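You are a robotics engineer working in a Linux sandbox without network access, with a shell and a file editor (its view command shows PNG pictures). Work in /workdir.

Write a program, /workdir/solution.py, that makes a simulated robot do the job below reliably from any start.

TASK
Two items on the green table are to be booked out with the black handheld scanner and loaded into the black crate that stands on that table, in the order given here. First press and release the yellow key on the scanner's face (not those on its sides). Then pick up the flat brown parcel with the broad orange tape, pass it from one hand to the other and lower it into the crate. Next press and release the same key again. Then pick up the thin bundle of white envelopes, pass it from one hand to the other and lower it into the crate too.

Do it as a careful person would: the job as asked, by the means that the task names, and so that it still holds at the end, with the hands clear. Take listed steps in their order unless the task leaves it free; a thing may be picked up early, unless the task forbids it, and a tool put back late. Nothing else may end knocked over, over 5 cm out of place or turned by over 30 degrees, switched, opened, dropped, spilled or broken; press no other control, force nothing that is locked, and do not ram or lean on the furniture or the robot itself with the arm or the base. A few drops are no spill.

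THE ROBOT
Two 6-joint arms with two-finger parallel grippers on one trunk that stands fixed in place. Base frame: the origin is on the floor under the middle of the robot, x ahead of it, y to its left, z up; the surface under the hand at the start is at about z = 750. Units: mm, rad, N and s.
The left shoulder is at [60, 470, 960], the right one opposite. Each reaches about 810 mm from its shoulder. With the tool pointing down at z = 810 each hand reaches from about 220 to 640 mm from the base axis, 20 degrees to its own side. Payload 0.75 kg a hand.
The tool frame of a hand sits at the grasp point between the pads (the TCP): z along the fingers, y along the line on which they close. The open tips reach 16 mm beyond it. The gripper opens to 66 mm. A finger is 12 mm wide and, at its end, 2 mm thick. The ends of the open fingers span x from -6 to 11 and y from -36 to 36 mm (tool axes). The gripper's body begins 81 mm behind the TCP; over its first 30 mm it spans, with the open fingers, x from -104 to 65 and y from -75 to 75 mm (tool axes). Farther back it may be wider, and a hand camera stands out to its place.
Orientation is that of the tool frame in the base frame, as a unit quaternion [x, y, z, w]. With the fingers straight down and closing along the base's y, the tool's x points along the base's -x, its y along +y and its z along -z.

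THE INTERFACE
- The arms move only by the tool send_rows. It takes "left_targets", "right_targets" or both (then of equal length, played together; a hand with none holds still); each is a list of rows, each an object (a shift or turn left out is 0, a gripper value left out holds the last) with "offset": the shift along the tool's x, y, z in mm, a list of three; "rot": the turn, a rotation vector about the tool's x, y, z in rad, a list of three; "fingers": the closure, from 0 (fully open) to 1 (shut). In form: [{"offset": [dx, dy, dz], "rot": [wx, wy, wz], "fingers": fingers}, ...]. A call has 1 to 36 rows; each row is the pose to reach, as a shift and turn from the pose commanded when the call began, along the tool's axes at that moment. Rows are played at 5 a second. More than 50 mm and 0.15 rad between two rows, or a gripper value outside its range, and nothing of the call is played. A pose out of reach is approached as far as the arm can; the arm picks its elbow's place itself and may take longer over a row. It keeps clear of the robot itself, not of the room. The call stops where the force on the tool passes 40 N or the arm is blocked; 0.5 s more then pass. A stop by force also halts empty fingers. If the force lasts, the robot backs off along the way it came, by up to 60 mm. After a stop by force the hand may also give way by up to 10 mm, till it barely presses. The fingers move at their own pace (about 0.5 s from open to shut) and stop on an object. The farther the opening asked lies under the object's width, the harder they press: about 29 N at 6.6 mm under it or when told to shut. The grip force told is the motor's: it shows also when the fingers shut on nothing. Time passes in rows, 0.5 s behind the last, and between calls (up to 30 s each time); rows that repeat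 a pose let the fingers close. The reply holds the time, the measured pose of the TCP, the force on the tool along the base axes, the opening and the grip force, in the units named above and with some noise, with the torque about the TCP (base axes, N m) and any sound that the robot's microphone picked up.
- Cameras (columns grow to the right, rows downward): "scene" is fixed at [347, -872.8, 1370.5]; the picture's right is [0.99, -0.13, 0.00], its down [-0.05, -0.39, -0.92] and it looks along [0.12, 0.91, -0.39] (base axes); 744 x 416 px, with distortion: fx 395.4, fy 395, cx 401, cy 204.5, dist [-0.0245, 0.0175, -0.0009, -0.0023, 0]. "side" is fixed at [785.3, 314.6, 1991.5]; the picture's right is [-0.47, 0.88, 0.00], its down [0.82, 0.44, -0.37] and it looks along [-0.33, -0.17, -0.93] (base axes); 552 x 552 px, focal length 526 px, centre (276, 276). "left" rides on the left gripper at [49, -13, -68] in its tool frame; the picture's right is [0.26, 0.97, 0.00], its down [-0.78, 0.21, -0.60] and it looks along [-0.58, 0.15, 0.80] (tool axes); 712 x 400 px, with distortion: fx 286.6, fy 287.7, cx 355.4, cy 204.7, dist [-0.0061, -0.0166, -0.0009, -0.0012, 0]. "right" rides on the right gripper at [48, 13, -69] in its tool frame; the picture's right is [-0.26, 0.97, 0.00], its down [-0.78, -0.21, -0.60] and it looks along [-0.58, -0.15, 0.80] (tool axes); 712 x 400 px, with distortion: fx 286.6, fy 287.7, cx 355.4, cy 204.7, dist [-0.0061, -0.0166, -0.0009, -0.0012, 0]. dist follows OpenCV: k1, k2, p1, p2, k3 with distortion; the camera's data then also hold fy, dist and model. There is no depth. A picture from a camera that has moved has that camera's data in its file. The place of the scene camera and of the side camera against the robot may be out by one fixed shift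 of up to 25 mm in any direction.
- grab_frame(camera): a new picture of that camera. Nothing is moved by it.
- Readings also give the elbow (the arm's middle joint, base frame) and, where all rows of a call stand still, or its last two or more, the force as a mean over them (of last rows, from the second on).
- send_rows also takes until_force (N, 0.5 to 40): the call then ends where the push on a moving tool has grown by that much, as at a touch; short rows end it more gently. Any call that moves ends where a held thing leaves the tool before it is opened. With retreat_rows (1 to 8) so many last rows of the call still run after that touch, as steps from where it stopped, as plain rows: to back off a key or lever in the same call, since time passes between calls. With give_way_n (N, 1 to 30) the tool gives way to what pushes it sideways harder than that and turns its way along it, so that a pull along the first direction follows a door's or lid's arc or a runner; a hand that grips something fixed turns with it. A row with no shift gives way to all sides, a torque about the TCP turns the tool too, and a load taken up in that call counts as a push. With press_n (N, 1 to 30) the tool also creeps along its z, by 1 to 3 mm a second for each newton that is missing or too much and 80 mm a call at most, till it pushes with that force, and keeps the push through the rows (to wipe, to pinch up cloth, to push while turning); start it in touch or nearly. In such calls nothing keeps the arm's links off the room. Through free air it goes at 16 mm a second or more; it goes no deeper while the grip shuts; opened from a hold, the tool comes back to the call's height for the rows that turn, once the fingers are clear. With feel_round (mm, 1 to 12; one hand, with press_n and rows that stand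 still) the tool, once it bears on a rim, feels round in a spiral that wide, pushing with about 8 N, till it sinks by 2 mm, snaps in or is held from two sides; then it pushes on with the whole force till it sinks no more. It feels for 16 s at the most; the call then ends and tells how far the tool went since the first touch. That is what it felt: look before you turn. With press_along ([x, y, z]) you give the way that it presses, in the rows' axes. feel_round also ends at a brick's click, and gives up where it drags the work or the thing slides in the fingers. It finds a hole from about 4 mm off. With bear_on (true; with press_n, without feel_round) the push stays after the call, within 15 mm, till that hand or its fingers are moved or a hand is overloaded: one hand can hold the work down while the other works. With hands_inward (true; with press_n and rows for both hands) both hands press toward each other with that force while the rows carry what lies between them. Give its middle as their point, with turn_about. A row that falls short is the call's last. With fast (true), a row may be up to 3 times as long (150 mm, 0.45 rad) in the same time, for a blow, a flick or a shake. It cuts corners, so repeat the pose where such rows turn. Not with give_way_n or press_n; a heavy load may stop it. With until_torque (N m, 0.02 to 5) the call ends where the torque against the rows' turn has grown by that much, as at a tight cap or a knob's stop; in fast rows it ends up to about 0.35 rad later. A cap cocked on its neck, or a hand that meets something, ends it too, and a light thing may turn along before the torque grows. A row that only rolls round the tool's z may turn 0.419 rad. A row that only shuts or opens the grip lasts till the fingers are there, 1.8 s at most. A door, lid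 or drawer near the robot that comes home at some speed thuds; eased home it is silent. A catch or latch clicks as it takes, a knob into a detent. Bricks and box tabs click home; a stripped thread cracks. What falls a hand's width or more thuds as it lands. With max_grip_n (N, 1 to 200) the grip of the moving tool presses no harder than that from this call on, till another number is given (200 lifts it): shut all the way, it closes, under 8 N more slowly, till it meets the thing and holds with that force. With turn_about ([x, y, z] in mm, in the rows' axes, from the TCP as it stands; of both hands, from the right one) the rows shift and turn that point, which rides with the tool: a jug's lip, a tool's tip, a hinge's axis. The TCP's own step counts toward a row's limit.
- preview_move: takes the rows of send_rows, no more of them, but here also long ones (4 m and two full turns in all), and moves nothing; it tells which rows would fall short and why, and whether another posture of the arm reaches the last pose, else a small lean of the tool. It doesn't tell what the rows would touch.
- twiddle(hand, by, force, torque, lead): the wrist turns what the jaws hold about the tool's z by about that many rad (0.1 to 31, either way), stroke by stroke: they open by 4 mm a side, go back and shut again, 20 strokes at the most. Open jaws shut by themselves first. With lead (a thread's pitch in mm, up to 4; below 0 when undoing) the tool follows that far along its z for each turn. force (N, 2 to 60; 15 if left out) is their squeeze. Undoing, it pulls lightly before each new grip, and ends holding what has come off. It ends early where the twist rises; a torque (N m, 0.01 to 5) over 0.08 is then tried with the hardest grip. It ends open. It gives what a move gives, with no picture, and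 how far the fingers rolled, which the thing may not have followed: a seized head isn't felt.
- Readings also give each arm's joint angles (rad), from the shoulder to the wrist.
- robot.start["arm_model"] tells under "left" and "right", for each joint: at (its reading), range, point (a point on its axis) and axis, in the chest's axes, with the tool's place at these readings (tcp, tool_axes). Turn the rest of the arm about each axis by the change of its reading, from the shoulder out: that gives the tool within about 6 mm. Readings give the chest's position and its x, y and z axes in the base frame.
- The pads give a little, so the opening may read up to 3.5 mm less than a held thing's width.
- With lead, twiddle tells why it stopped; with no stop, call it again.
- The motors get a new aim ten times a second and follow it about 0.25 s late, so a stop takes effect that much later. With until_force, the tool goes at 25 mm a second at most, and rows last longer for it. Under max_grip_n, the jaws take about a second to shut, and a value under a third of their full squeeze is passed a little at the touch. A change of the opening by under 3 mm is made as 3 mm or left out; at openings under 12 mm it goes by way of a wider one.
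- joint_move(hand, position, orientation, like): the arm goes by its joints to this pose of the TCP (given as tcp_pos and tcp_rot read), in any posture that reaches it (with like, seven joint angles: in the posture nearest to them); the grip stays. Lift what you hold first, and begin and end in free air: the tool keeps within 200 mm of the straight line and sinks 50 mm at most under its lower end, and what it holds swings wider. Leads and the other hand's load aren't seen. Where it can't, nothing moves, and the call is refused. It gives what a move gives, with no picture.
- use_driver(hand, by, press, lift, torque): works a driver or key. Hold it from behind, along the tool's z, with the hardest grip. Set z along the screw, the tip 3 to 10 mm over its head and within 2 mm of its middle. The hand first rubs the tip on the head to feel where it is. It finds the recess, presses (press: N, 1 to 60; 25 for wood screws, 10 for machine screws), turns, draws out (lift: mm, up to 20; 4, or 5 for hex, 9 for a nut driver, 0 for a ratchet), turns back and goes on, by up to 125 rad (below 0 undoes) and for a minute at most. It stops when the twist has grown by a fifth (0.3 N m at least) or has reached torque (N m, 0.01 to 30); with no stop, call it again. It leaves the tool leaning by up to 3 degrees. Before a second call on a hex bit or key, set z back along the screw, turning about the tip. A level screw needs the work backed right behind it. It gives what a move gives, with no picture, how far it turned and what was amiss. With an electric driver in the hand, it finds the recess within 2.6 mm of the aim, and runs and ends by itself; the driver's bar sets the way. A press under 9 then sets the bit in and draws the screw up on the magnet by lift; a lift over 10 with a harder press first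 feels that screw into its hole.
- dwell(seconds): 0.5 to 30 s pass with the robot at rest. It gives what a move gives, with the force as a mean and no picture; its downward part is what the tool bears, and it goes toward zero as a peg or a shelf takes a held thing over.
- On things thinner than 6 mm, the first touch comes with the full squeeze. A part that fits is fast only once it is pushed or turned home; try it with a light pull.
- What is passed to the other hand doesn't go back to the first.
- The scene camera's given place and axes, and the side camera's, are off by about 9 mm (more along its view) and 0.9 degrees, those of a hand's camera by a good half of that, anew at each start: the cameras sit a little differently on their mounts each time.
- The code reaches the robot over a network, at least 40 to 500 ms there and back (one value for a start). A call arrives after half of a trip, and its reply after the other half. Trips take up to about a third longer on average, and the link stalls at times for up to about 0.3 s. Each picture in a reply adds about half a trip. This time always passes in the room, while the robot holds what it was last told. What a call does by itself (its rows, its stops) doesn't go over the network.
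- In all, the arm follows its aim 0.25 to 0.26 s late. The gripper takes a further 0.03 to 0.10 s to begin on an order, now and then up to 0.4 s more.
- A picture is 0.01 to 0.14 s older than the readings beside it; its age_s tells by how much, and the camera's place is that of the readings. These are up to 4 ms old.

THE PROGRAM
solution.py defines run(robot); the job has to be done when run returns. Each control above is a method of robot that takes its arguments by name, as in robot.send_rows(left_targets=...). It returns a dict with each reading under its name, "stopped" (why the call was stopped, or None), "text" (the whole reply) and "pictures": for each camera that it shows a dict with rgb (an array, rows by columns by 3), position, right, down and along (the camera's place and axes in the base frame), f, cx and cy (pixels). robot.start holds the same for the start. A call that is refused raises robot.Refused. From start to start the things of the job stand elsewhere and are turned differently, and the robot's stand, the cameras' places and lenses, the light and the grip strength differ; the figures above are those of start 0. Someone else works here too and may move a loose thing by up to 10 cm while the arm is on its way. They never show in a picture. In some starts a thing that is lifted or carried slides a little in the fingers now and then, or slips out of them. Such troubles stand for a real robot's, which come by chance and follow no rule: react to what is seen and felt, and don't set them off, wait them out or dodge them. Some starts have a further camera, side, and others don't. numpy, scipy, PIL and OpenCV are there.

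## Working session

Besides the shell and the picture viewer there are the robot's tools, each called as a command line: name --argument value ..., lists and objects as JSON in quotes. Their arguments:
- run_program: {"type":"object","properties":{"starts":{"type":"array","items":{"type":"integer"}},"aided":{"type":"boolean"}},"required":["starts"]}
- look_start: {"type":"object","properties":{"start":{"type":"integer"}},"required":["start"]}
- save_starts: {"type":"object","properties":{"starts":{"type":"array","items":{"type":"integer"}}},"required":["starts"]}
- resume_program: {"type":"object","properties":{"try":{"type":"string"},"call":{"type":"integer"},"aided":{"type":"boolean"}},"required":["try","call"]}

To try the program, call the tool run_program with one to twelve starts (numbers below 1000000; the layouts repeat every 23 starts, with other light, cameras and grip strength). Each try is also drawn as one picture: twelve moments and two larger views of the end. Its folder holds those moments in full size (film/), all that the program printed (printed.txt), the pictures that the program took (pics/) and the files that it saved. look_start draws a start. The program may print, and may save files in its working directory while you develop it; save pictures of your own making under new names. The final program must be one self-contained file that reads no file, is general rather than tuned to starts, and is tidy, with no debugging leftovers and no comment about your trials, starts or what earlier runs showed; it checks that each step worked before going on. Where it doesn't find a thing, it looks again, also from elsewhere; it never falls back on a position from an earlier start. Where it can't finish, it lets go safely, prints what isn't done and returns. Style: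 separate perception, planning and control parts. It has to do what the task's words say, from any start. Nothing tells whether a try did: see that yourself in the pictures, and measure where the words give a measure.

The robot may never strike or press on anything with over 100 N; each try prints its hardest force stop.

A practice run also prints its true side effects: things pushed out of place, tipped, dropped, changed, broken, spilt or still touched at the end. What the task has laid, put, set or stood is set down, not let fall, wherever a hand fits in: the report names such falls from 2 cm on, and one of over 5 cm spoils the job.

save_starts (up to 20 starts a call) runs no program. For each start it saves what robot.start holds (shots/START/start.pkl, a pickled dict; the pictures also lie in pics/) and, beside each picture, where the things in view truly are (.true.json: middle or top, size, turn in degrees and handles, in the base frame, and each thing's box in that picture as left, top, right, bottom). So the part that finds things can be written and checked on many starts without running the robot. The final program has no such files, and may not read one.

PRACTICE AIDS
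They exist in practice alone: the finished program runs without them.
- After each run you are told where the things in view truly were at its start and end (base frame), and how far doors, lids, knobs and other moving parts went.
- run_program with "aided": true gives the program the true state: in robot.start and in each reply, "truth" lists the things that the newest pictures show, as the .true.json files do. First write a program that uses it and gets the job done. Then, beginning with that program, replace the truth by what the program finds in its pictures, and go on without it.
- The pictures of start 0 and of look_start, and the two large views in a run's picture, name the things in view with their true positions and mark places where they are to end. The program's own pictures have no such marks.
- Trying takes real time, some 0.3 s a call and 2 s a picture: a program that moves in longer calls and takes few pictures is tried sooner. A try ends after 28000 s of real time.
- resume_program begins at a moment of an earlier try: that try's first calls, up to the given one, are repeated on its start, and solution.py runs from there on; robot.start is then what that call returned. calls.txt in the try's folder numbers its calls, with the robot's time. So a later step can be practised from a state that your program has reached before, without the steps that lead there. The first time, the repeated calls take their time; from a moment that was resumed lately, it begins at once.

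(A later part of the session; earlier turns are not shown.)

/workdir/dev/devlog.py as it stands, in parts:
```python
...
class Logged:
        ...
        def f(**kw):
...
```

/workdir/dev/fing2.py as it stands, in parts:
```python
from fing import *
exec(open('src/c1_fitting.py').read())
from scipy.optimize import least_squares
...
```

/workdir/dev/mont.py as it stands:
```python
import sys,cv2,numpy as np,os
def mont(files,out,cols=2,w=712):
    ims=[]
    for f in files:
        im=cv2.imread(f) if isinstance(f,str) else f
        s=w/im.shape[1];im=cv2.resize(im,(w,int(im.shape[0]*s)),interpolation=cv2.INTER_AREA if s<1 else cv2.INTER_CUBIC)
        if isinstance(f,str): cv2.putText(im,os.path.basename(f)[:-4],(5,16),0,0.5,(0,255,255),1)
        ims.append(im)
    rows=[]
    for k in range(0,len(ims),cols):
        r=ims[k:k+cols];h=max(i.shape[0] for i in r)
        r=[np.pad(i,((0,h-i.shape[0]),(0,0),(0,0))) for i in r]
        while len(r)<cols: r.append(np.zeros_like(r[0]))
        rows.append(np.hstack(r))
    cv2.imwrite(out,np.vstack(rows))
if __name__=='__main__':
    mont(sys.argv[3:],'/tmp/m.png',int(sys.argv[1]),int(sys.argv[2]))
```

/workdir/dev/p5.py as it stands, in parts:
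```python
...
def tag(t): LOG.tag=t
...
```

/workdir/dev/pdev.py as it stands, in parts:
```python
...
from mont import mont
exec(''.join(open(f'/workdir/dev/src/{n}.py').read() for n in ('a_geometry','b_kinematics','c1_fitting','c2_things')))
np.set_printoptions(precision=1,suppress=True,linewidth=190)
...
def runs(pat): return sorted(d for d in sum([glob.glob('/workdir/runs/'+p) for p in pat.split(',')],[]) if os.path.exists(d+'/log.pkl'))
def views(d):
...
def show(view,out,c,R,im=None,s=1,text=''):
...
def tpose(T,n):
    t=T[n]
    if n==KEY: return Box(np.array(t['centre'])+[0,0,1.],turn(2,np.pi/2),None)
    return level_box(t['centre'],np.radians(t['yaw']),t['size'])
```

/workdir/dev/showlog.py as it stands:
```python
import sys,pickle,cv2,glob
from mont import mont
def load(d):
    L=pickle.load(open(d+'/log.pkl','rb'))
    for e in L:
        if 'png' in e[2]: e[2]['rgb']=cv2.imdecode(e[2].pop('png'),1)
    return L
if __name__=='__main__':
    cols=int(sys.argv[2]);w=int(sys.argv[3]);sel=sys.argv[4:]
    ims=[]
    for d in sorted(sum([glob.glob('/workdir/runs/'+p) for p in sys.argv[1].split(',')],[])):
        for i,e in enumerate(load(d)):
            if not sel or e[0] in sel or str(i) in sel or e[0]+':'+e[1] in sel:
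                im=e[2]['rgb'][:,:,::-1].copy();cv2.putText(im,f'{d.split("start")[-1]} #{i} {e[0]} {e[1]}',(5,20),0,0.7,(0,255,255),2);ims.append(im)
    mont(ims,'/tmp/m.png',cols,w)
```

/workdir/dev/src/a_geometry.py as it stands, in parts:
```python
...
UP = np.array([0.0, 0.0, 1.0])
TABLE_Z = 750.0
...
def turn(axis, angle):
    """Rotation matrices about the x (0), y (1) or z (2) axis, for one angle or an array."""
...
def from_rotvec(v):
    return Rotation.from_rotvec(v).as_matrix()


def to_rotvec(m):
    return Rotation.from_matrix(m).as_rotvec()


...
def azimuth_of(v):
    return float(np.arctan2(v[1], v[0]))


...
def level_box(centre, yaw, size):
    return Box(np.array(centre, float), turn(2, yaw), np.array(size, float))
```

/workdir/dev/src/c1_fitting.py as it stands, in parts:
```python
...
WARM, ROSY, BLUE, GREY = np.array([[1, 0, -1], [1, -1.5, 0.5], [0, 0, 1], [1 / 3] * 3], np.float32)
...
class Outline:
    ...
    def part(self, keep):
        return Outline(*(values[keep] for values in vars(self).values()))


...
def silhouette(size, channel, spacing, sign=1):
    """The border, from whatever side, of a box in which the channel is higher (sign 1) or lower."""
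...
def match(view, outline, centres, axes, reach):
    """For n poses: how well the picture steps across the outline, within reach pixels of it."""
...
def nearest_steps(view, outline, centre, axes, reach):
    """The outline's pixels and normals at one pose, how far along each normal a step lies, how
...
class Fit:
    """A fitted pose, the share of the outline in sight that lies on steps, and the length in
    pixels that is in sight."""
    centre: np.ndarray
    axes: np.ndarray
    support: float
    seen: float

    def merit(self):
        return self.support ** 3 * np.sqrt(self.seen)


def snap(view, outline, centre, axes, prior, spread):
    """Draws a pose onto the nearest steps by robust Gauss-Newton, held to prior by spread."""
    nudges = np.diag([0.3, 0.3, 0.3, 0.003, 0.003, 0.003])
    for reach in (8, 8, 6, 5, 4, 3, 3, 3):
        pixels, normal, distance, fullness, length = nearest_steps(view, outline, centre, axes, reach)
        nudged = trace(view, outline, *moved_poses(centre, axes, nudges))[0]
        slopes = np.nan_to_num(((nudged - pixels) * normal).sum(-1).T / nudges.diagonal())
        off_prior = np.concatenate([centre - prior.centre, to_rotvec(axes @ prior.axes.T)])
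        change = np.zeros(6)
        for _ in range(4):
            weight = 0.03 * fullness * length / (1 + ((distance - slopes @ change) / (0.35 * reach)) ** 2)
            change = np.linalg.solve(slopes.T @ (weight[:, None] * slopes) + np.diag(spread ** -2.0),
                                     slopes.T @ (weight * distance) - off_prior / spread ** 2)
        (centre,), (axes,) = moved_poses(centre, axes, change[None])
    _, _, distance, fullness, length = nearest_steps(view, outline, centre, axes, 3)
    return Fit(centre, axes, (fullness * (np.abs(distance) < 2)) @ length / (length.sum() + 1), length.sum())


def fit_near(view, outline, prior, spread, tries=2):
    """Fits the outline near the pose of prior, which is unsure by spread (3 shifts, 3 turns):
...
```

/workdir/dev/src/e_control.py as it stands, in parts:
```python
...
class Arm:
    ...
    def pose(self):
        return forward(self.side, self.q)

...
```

View /tmp/m.png

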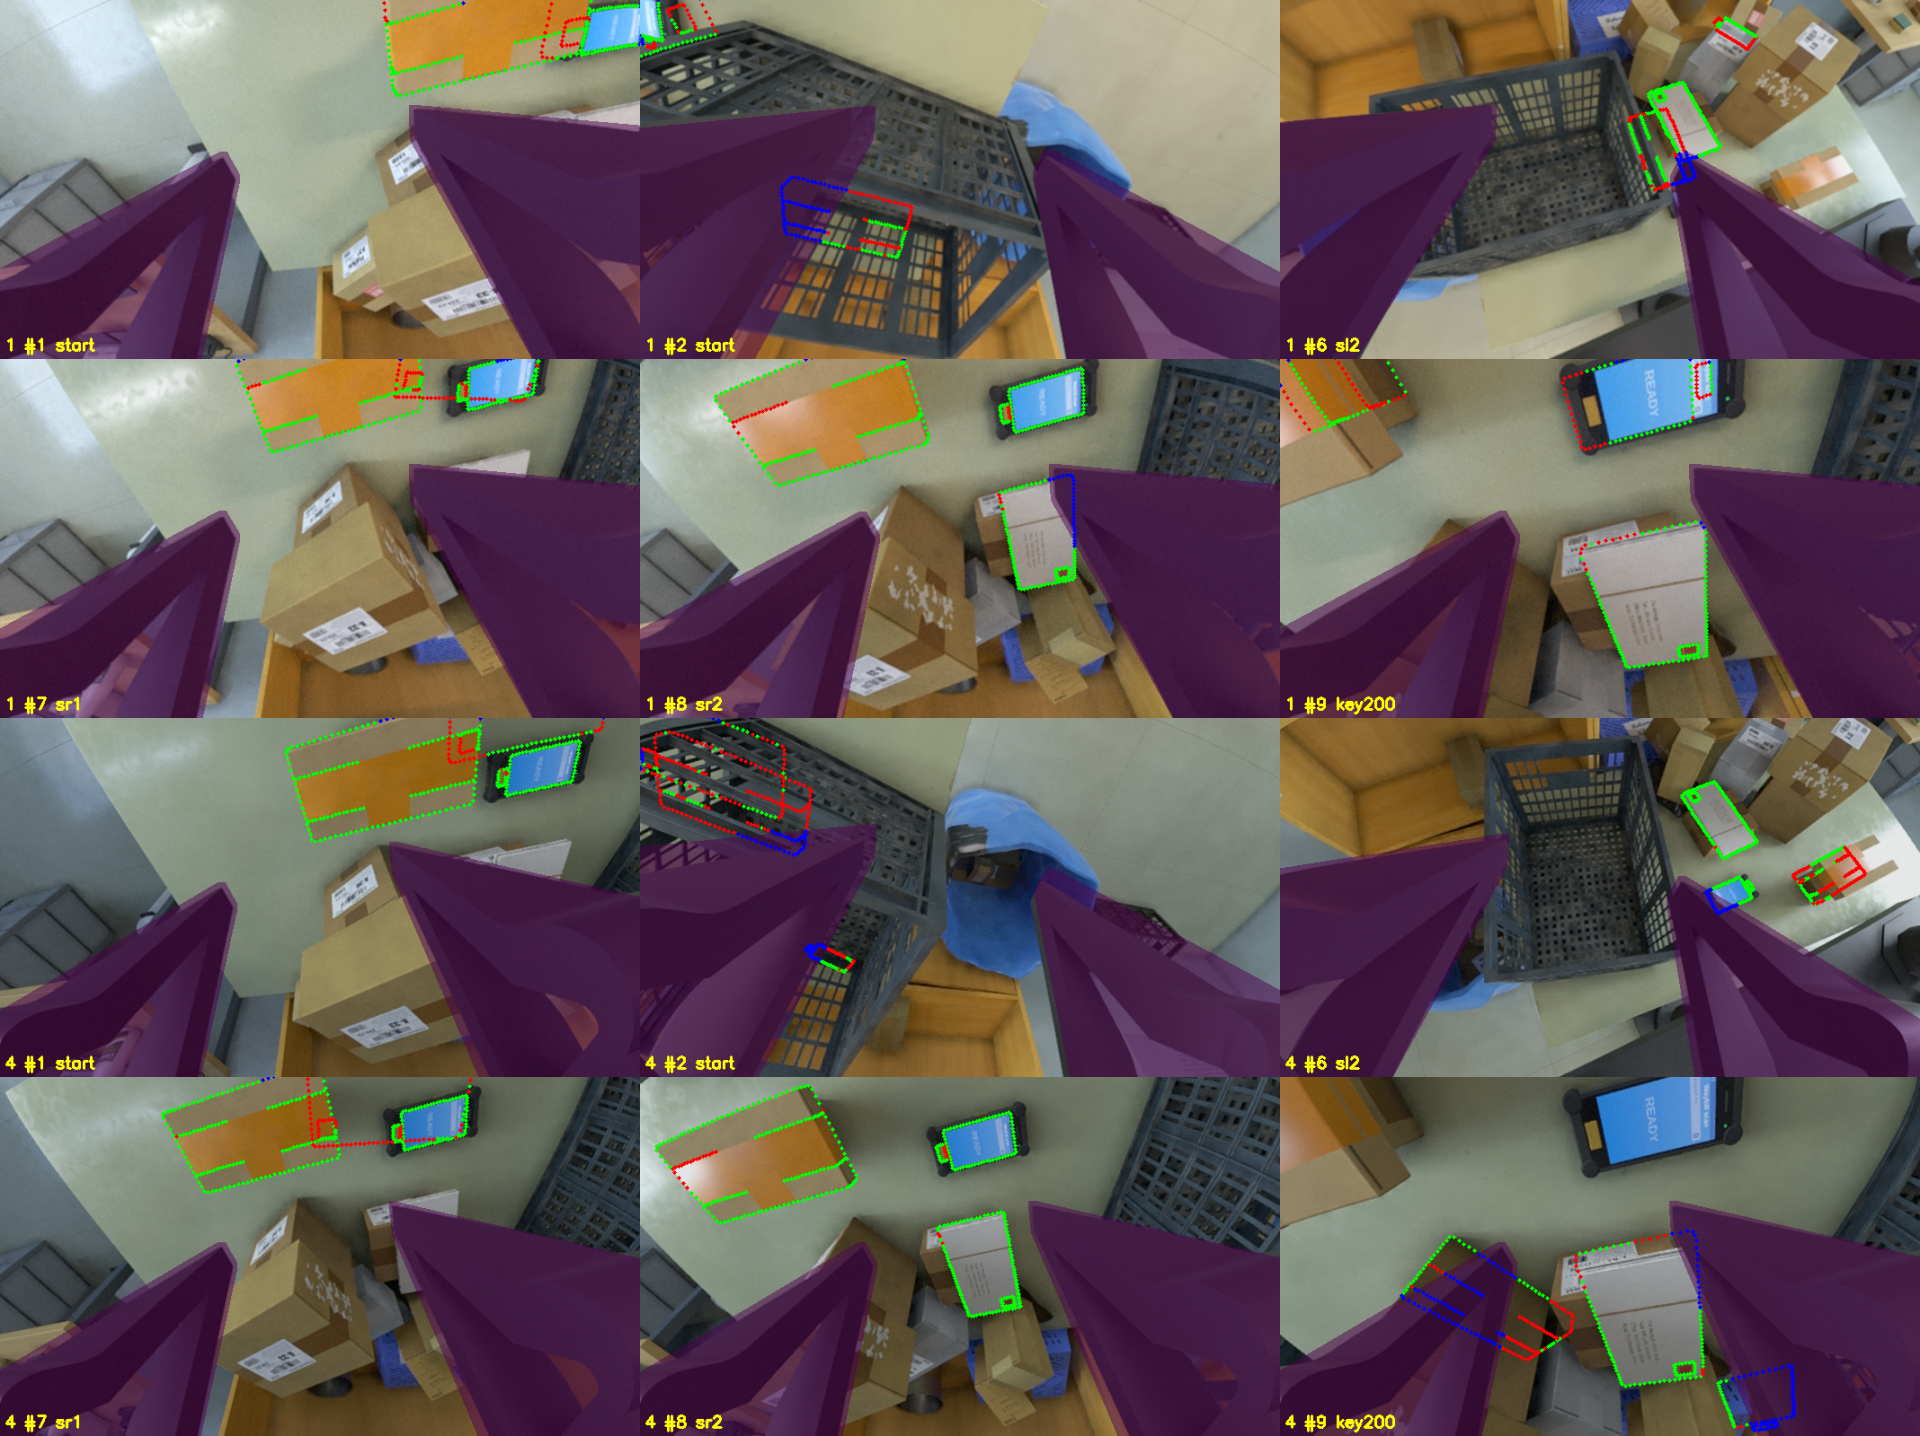

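```bash
cd /workdir/dev; python - <<'E'
s=open('src/c1_fitting.py').read()
s=s.replace('''    """A fitted pose, the share of the outline in sight that lies on steps, and the length in
    pixels that is in sight."""
    centre: np.ndarray
    axes: np.ndarray
    support: float
    seen: float

    def merit(self):
        return self.support ** 3 * np.sqrt(self.seen)
''','''    """A fitted pose. seen is the share of the outline that is in sight, and support the share
    of that which lies on steps."""
    centre: np.ndarray
    axes: np.ndarray
    support: float
    seen: float

    def merit(self):
        return self.support ** 3 * self.seen
''')
s=s.replace('''    _, _, distance, fullness, length = nearest_steps(view, outline, centre, axes, 3)
    return Fit(centre, axes, (fullness * (np.abs(distance) < 2)) @ length / (length.sum() + 1), length.sum())
''','''    pixels, _, distance, fullness, length = nearest_steps(view, outline, centre, axes, 3)
    return Fit(centre, axes, (fullness * (np.abs(distance) < 2)) @ length / (length.sum() + 1),
               np.count_nonzero(length) / (np.isfinite(pixels[:, 0]).sum() + 1))
''')
open('src/c1_fitting.py','w').write(s)
open('src/c3_crate.py','w').write('''CRATE_SIZE = np.array([482.0, 338.0, 302.0])
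CRATE_OUTLINE = silhouette(CRATE_SIZE, GREY, 14, sign=-1)


def without_lattice(view):
    """The view with small bright spots taken out, so that the crate is one dark shape."""
    kernel = cv2.getStructuringElement(cv2.MORPH_ELLIPSE, (13, 13))
    solid = cv2.morphologyEx(np.nan_to_num(view.light), cv2.MORPH_OPEN, kernel)
    return replace(view, light=np.where(np.isnan(view.light), np.nan, solid))


def search_crate(view):
    """The best fit of the crate, standing anywhere on the left half of the table."""
    view = without_lattice(view)
    sparse = CRATE_OUTLINE.part(slice(None, None, 3))
    centres = np.array([[x, y, TABLE_Z + CRATE_SIZE[2] / 2]
                        for x in range(380, 820, 15) for y in range(20, 520, 15)])
    guesses = []
    for yaw in np.radians(np.arange(0, 180, 5)):
        score = match(view, sparse, centres, np.tile(turn(2, yaw), (len(centres), 1, 1)), 9)
        guesses.append((score.max(), level_box(centres[score.argmax()], yaw, CRATE_SIZE)))
    fits = [fit_near(view, CRATE_OUTLINE, guess, [20, 20, 10, 0.035, 0.035, 0.06], tries=1)
            for _, guess in sorted(guesses, key=lambda guess: -guess[0])[:4]]
    return max(fits, key=Fit.merit)


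''')
s=open('pdev.py').read()
s=s.replace("'c2_things')","'c2_things','c3_crate')")
open('pdev.py','w').write(s)
E
cat > tc.py <<'E'
from pdev import *
ims=[]
for d in runs(sys.argv[1]):
    for v in views(d):
        if v.tag+':'+v.cam not in sys.argv[2].split(','): continue
        t0=time.time();f=search_crate(v);p=tpose(v.truth,CR);w=without_lattice(v)
        w.rgb=np.nan_to_num(w.light-10).clip(0,255);w.tag,w.start,w.i=v.tag,v.start,v.i
        E=from_rotvec(np.cross(f.axes[:,2],UP));piv=getattr(v,'tcp',v.position);c=piv+E@(f.centre+f.axes[:,2]*151-piv)
        print(v.start,v.tag.ljust(8),v.cam,f'sup {f.support:.2f} n {f.seen:.2f} rim off',f.centre+f.axes[:,2]*151-p.centre-[0,0,151],'lev',c-p.centre-[0,0,151],'tilt',np.degrees(to_rotvec(E)),'yaw',round((np.degrees(azimuth_of(f.axes[:,0])-p.yaw)+90)%180-90,1),f'{time.time()-t0:.2f}')
        ims.append(show(w,CRATE_OUTLINE,f.centre,f.axes))
mont(ims[:16],'/tmp/m.png',4,500)
E
python tc.py '014_*' sl0:left,sl1:left,sl2:left,start:scene,start:side,start:left
```

```text
1 start    scene sup 0.67 n 0.99 rim off [13.9 27.3 -8.1] lev [12.9 27.6 -8.5] tilt [0.1 0.2 0. ] yaw -0.5 3.62
1 start    left sup 0.70 n 0.50 rim off [  6.9 104.4  -1.1] lev [  7.5 105.7   0.8] tilt [ 0.7 -0.3  0. ] yaw -2.1 3.58
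1 start    side sup 0.69 n 0.90 rim off [17.3 15.6 -1.9] lev [14.2 10.4 -3.3] tilt [-0.3  0.2  0. ] yaw -0.1 3.45
1 sl0      left sup 0.69 n 0.62 rim off [-0.5  9.3 -8.9] lev [-0.5  9.8 -8.7] tilt [ 0.1 -0.   0. ] yaw -2.8 3.53
1 sl1      left sup 0.79 n 0.54 rim off [-4.1  5.  -6.3] lev [-1.  -5.1 -5.9] tilt [-1.6 -0.5  0. ] yaw -1.8 3.62
1 sl2      left sup 0.52 n 0.77 rim off [ -1.  -24.2   5.5] lev [  8.6 -12.5  13. ] tilt [ 2.  -1.7  0. ] yaw -1.4 3.58
4 start    scene sup 0.54 n 0.99 rim off [14.7  1.6  9. ] lev [ 14.9  -9.8 -19.3] tilt [-1.7 -0.   0. ] yaw 2.9 3.01
4 start    left sup 0.69 n 0.69 rim off [-80.  -77.8 -16. ] lev [-81.  -72.4 -29.3] tilt [2.4 0.5 0. ] yaw -88.4 3.11
4 start    side sup 0.78 n 0.97 rim off [ 1.7 -5.9 -4.8] lev [-28.7   1.    1.9] tilt [0.4 1.9 0. ] yaw 0.3 3.04
4 sl0      left sup 0.38 n 0.76 rim off [-43.4 -58.1  -3.6] lev [-44.8 -75.6   3.6] tilt [-3.3  0.3  0. ] yaw 9.4 3.11
4 sl1      left sup 0.69 n 0.59 rim off [ -1.2 -17.8  -6.7] lev [ 15.9 -10.9   3.8] tilt [ 1.2 -2.8  0. ] yaw -0.1 3.25
4 sl2      left sup 0.42 n 0.87 rim off [ 2.8 55.8  6.2] lev [-1.2 45.8  3.6] tilt [-1.7  0.7  0. ] yaw -1.2 3.28
```

View /tmp/m.png

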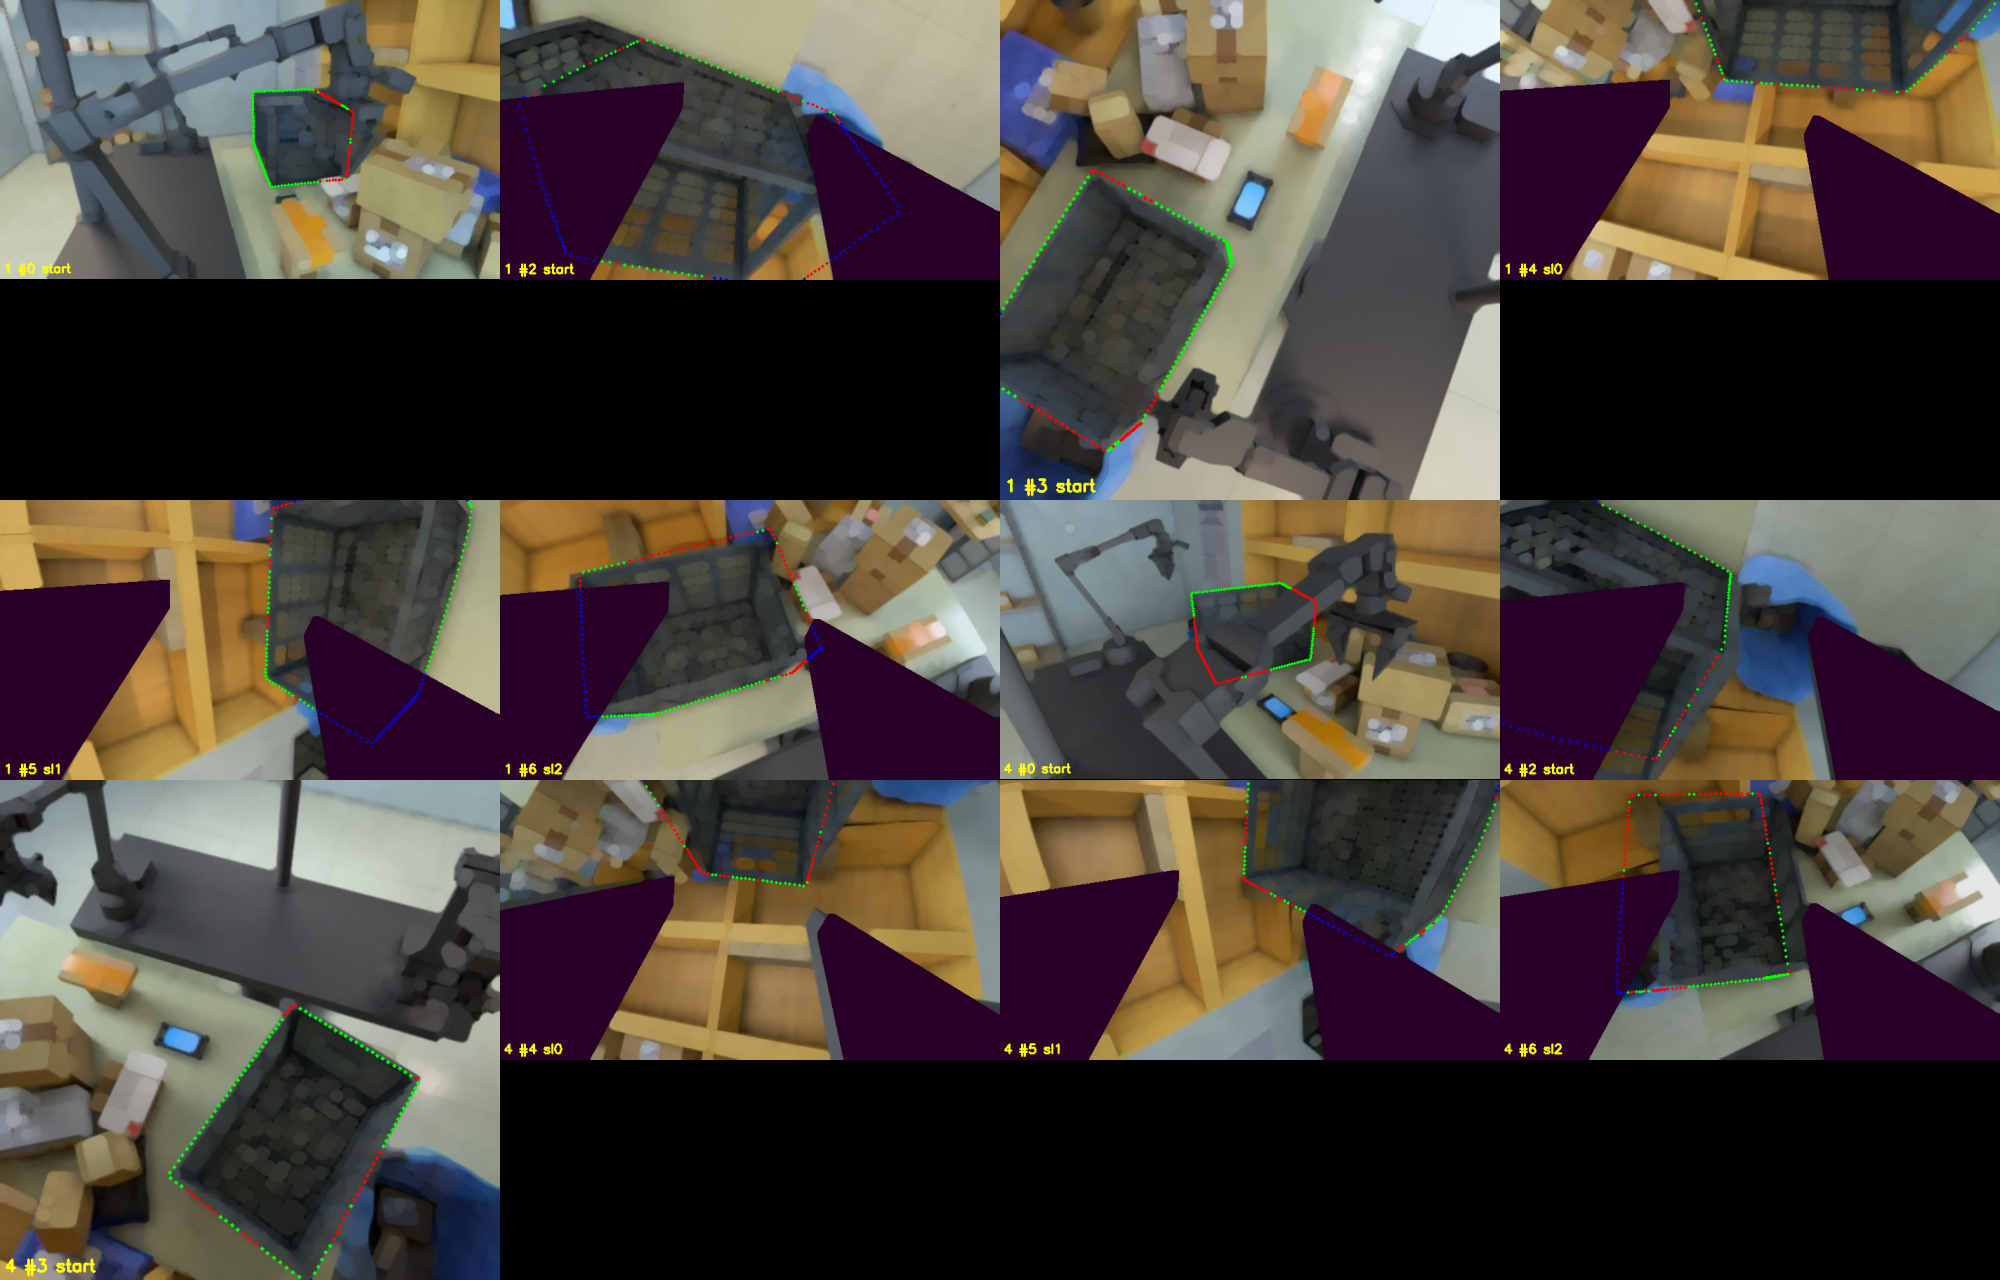

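```bash
cd /workdir/dev; cat > tc2.py <<'E'
from pdev import *
ims=[]
for d in runs('014_*'):
    for v in views(d):
        if v.tag in('sl2',):
            ims.append(v.rgb[:,:,::-1].copy())
            l=cv2.GaussianBlur(v.rgb.astype(np.float32),(0,0),.9)
            g=l.max(-1)+1.5*(l.max(-1)-l.min(-1))
            ims.append(cv2.applyColorMap(g.clip(0,255).astype(np.uint8),cv2.COLORMAP_TURBO))
mont(ims,'/tmp/m.png',2,1000)
E
python tc2.py
```

```text
(no output)
```

View /tmp/m.png

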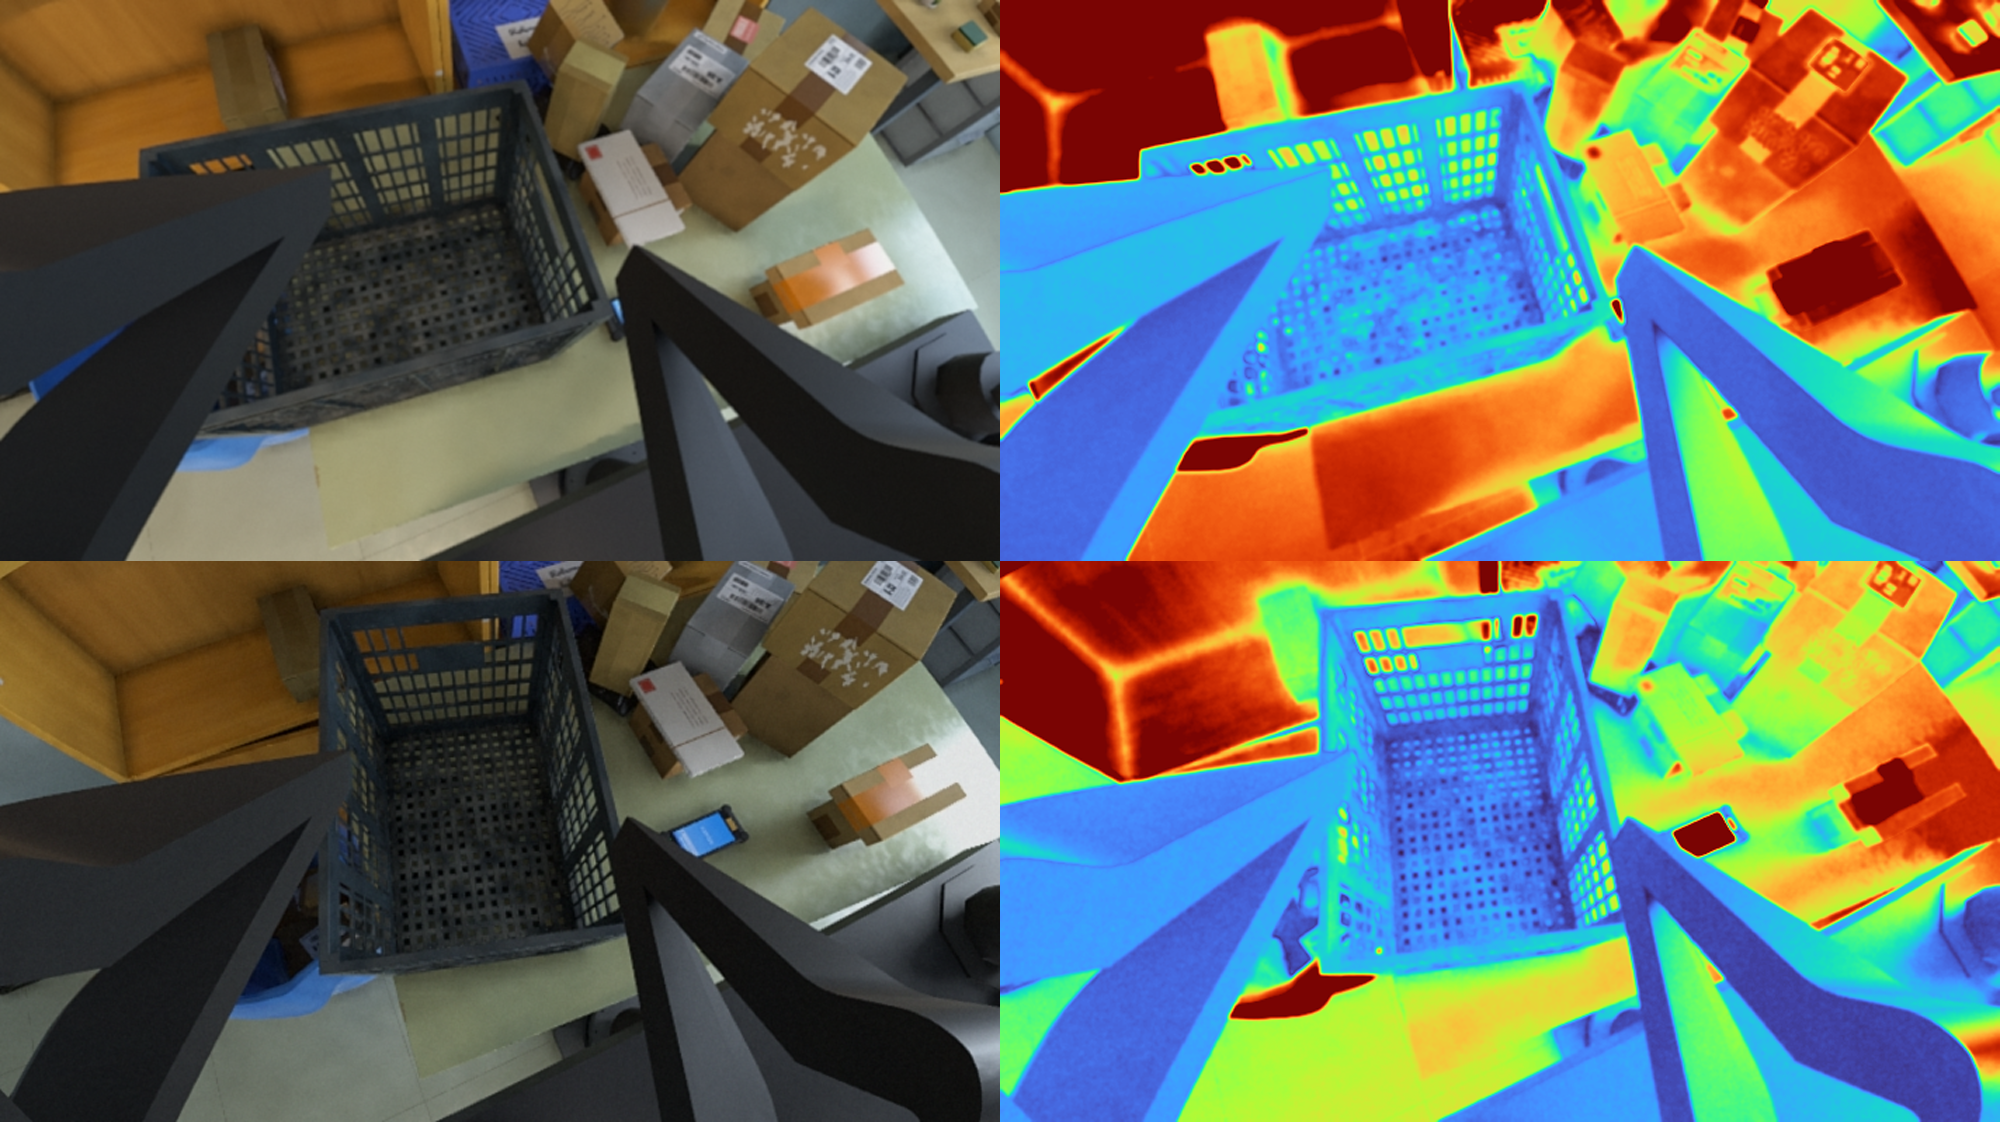

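```bash
cd /workdir/dev; python showlog.py '014_start4' 4 480 par300 par120 par50 par0 parin lift carried held h150 h70 h45 h0 gave took
```

```text
(no output)
```

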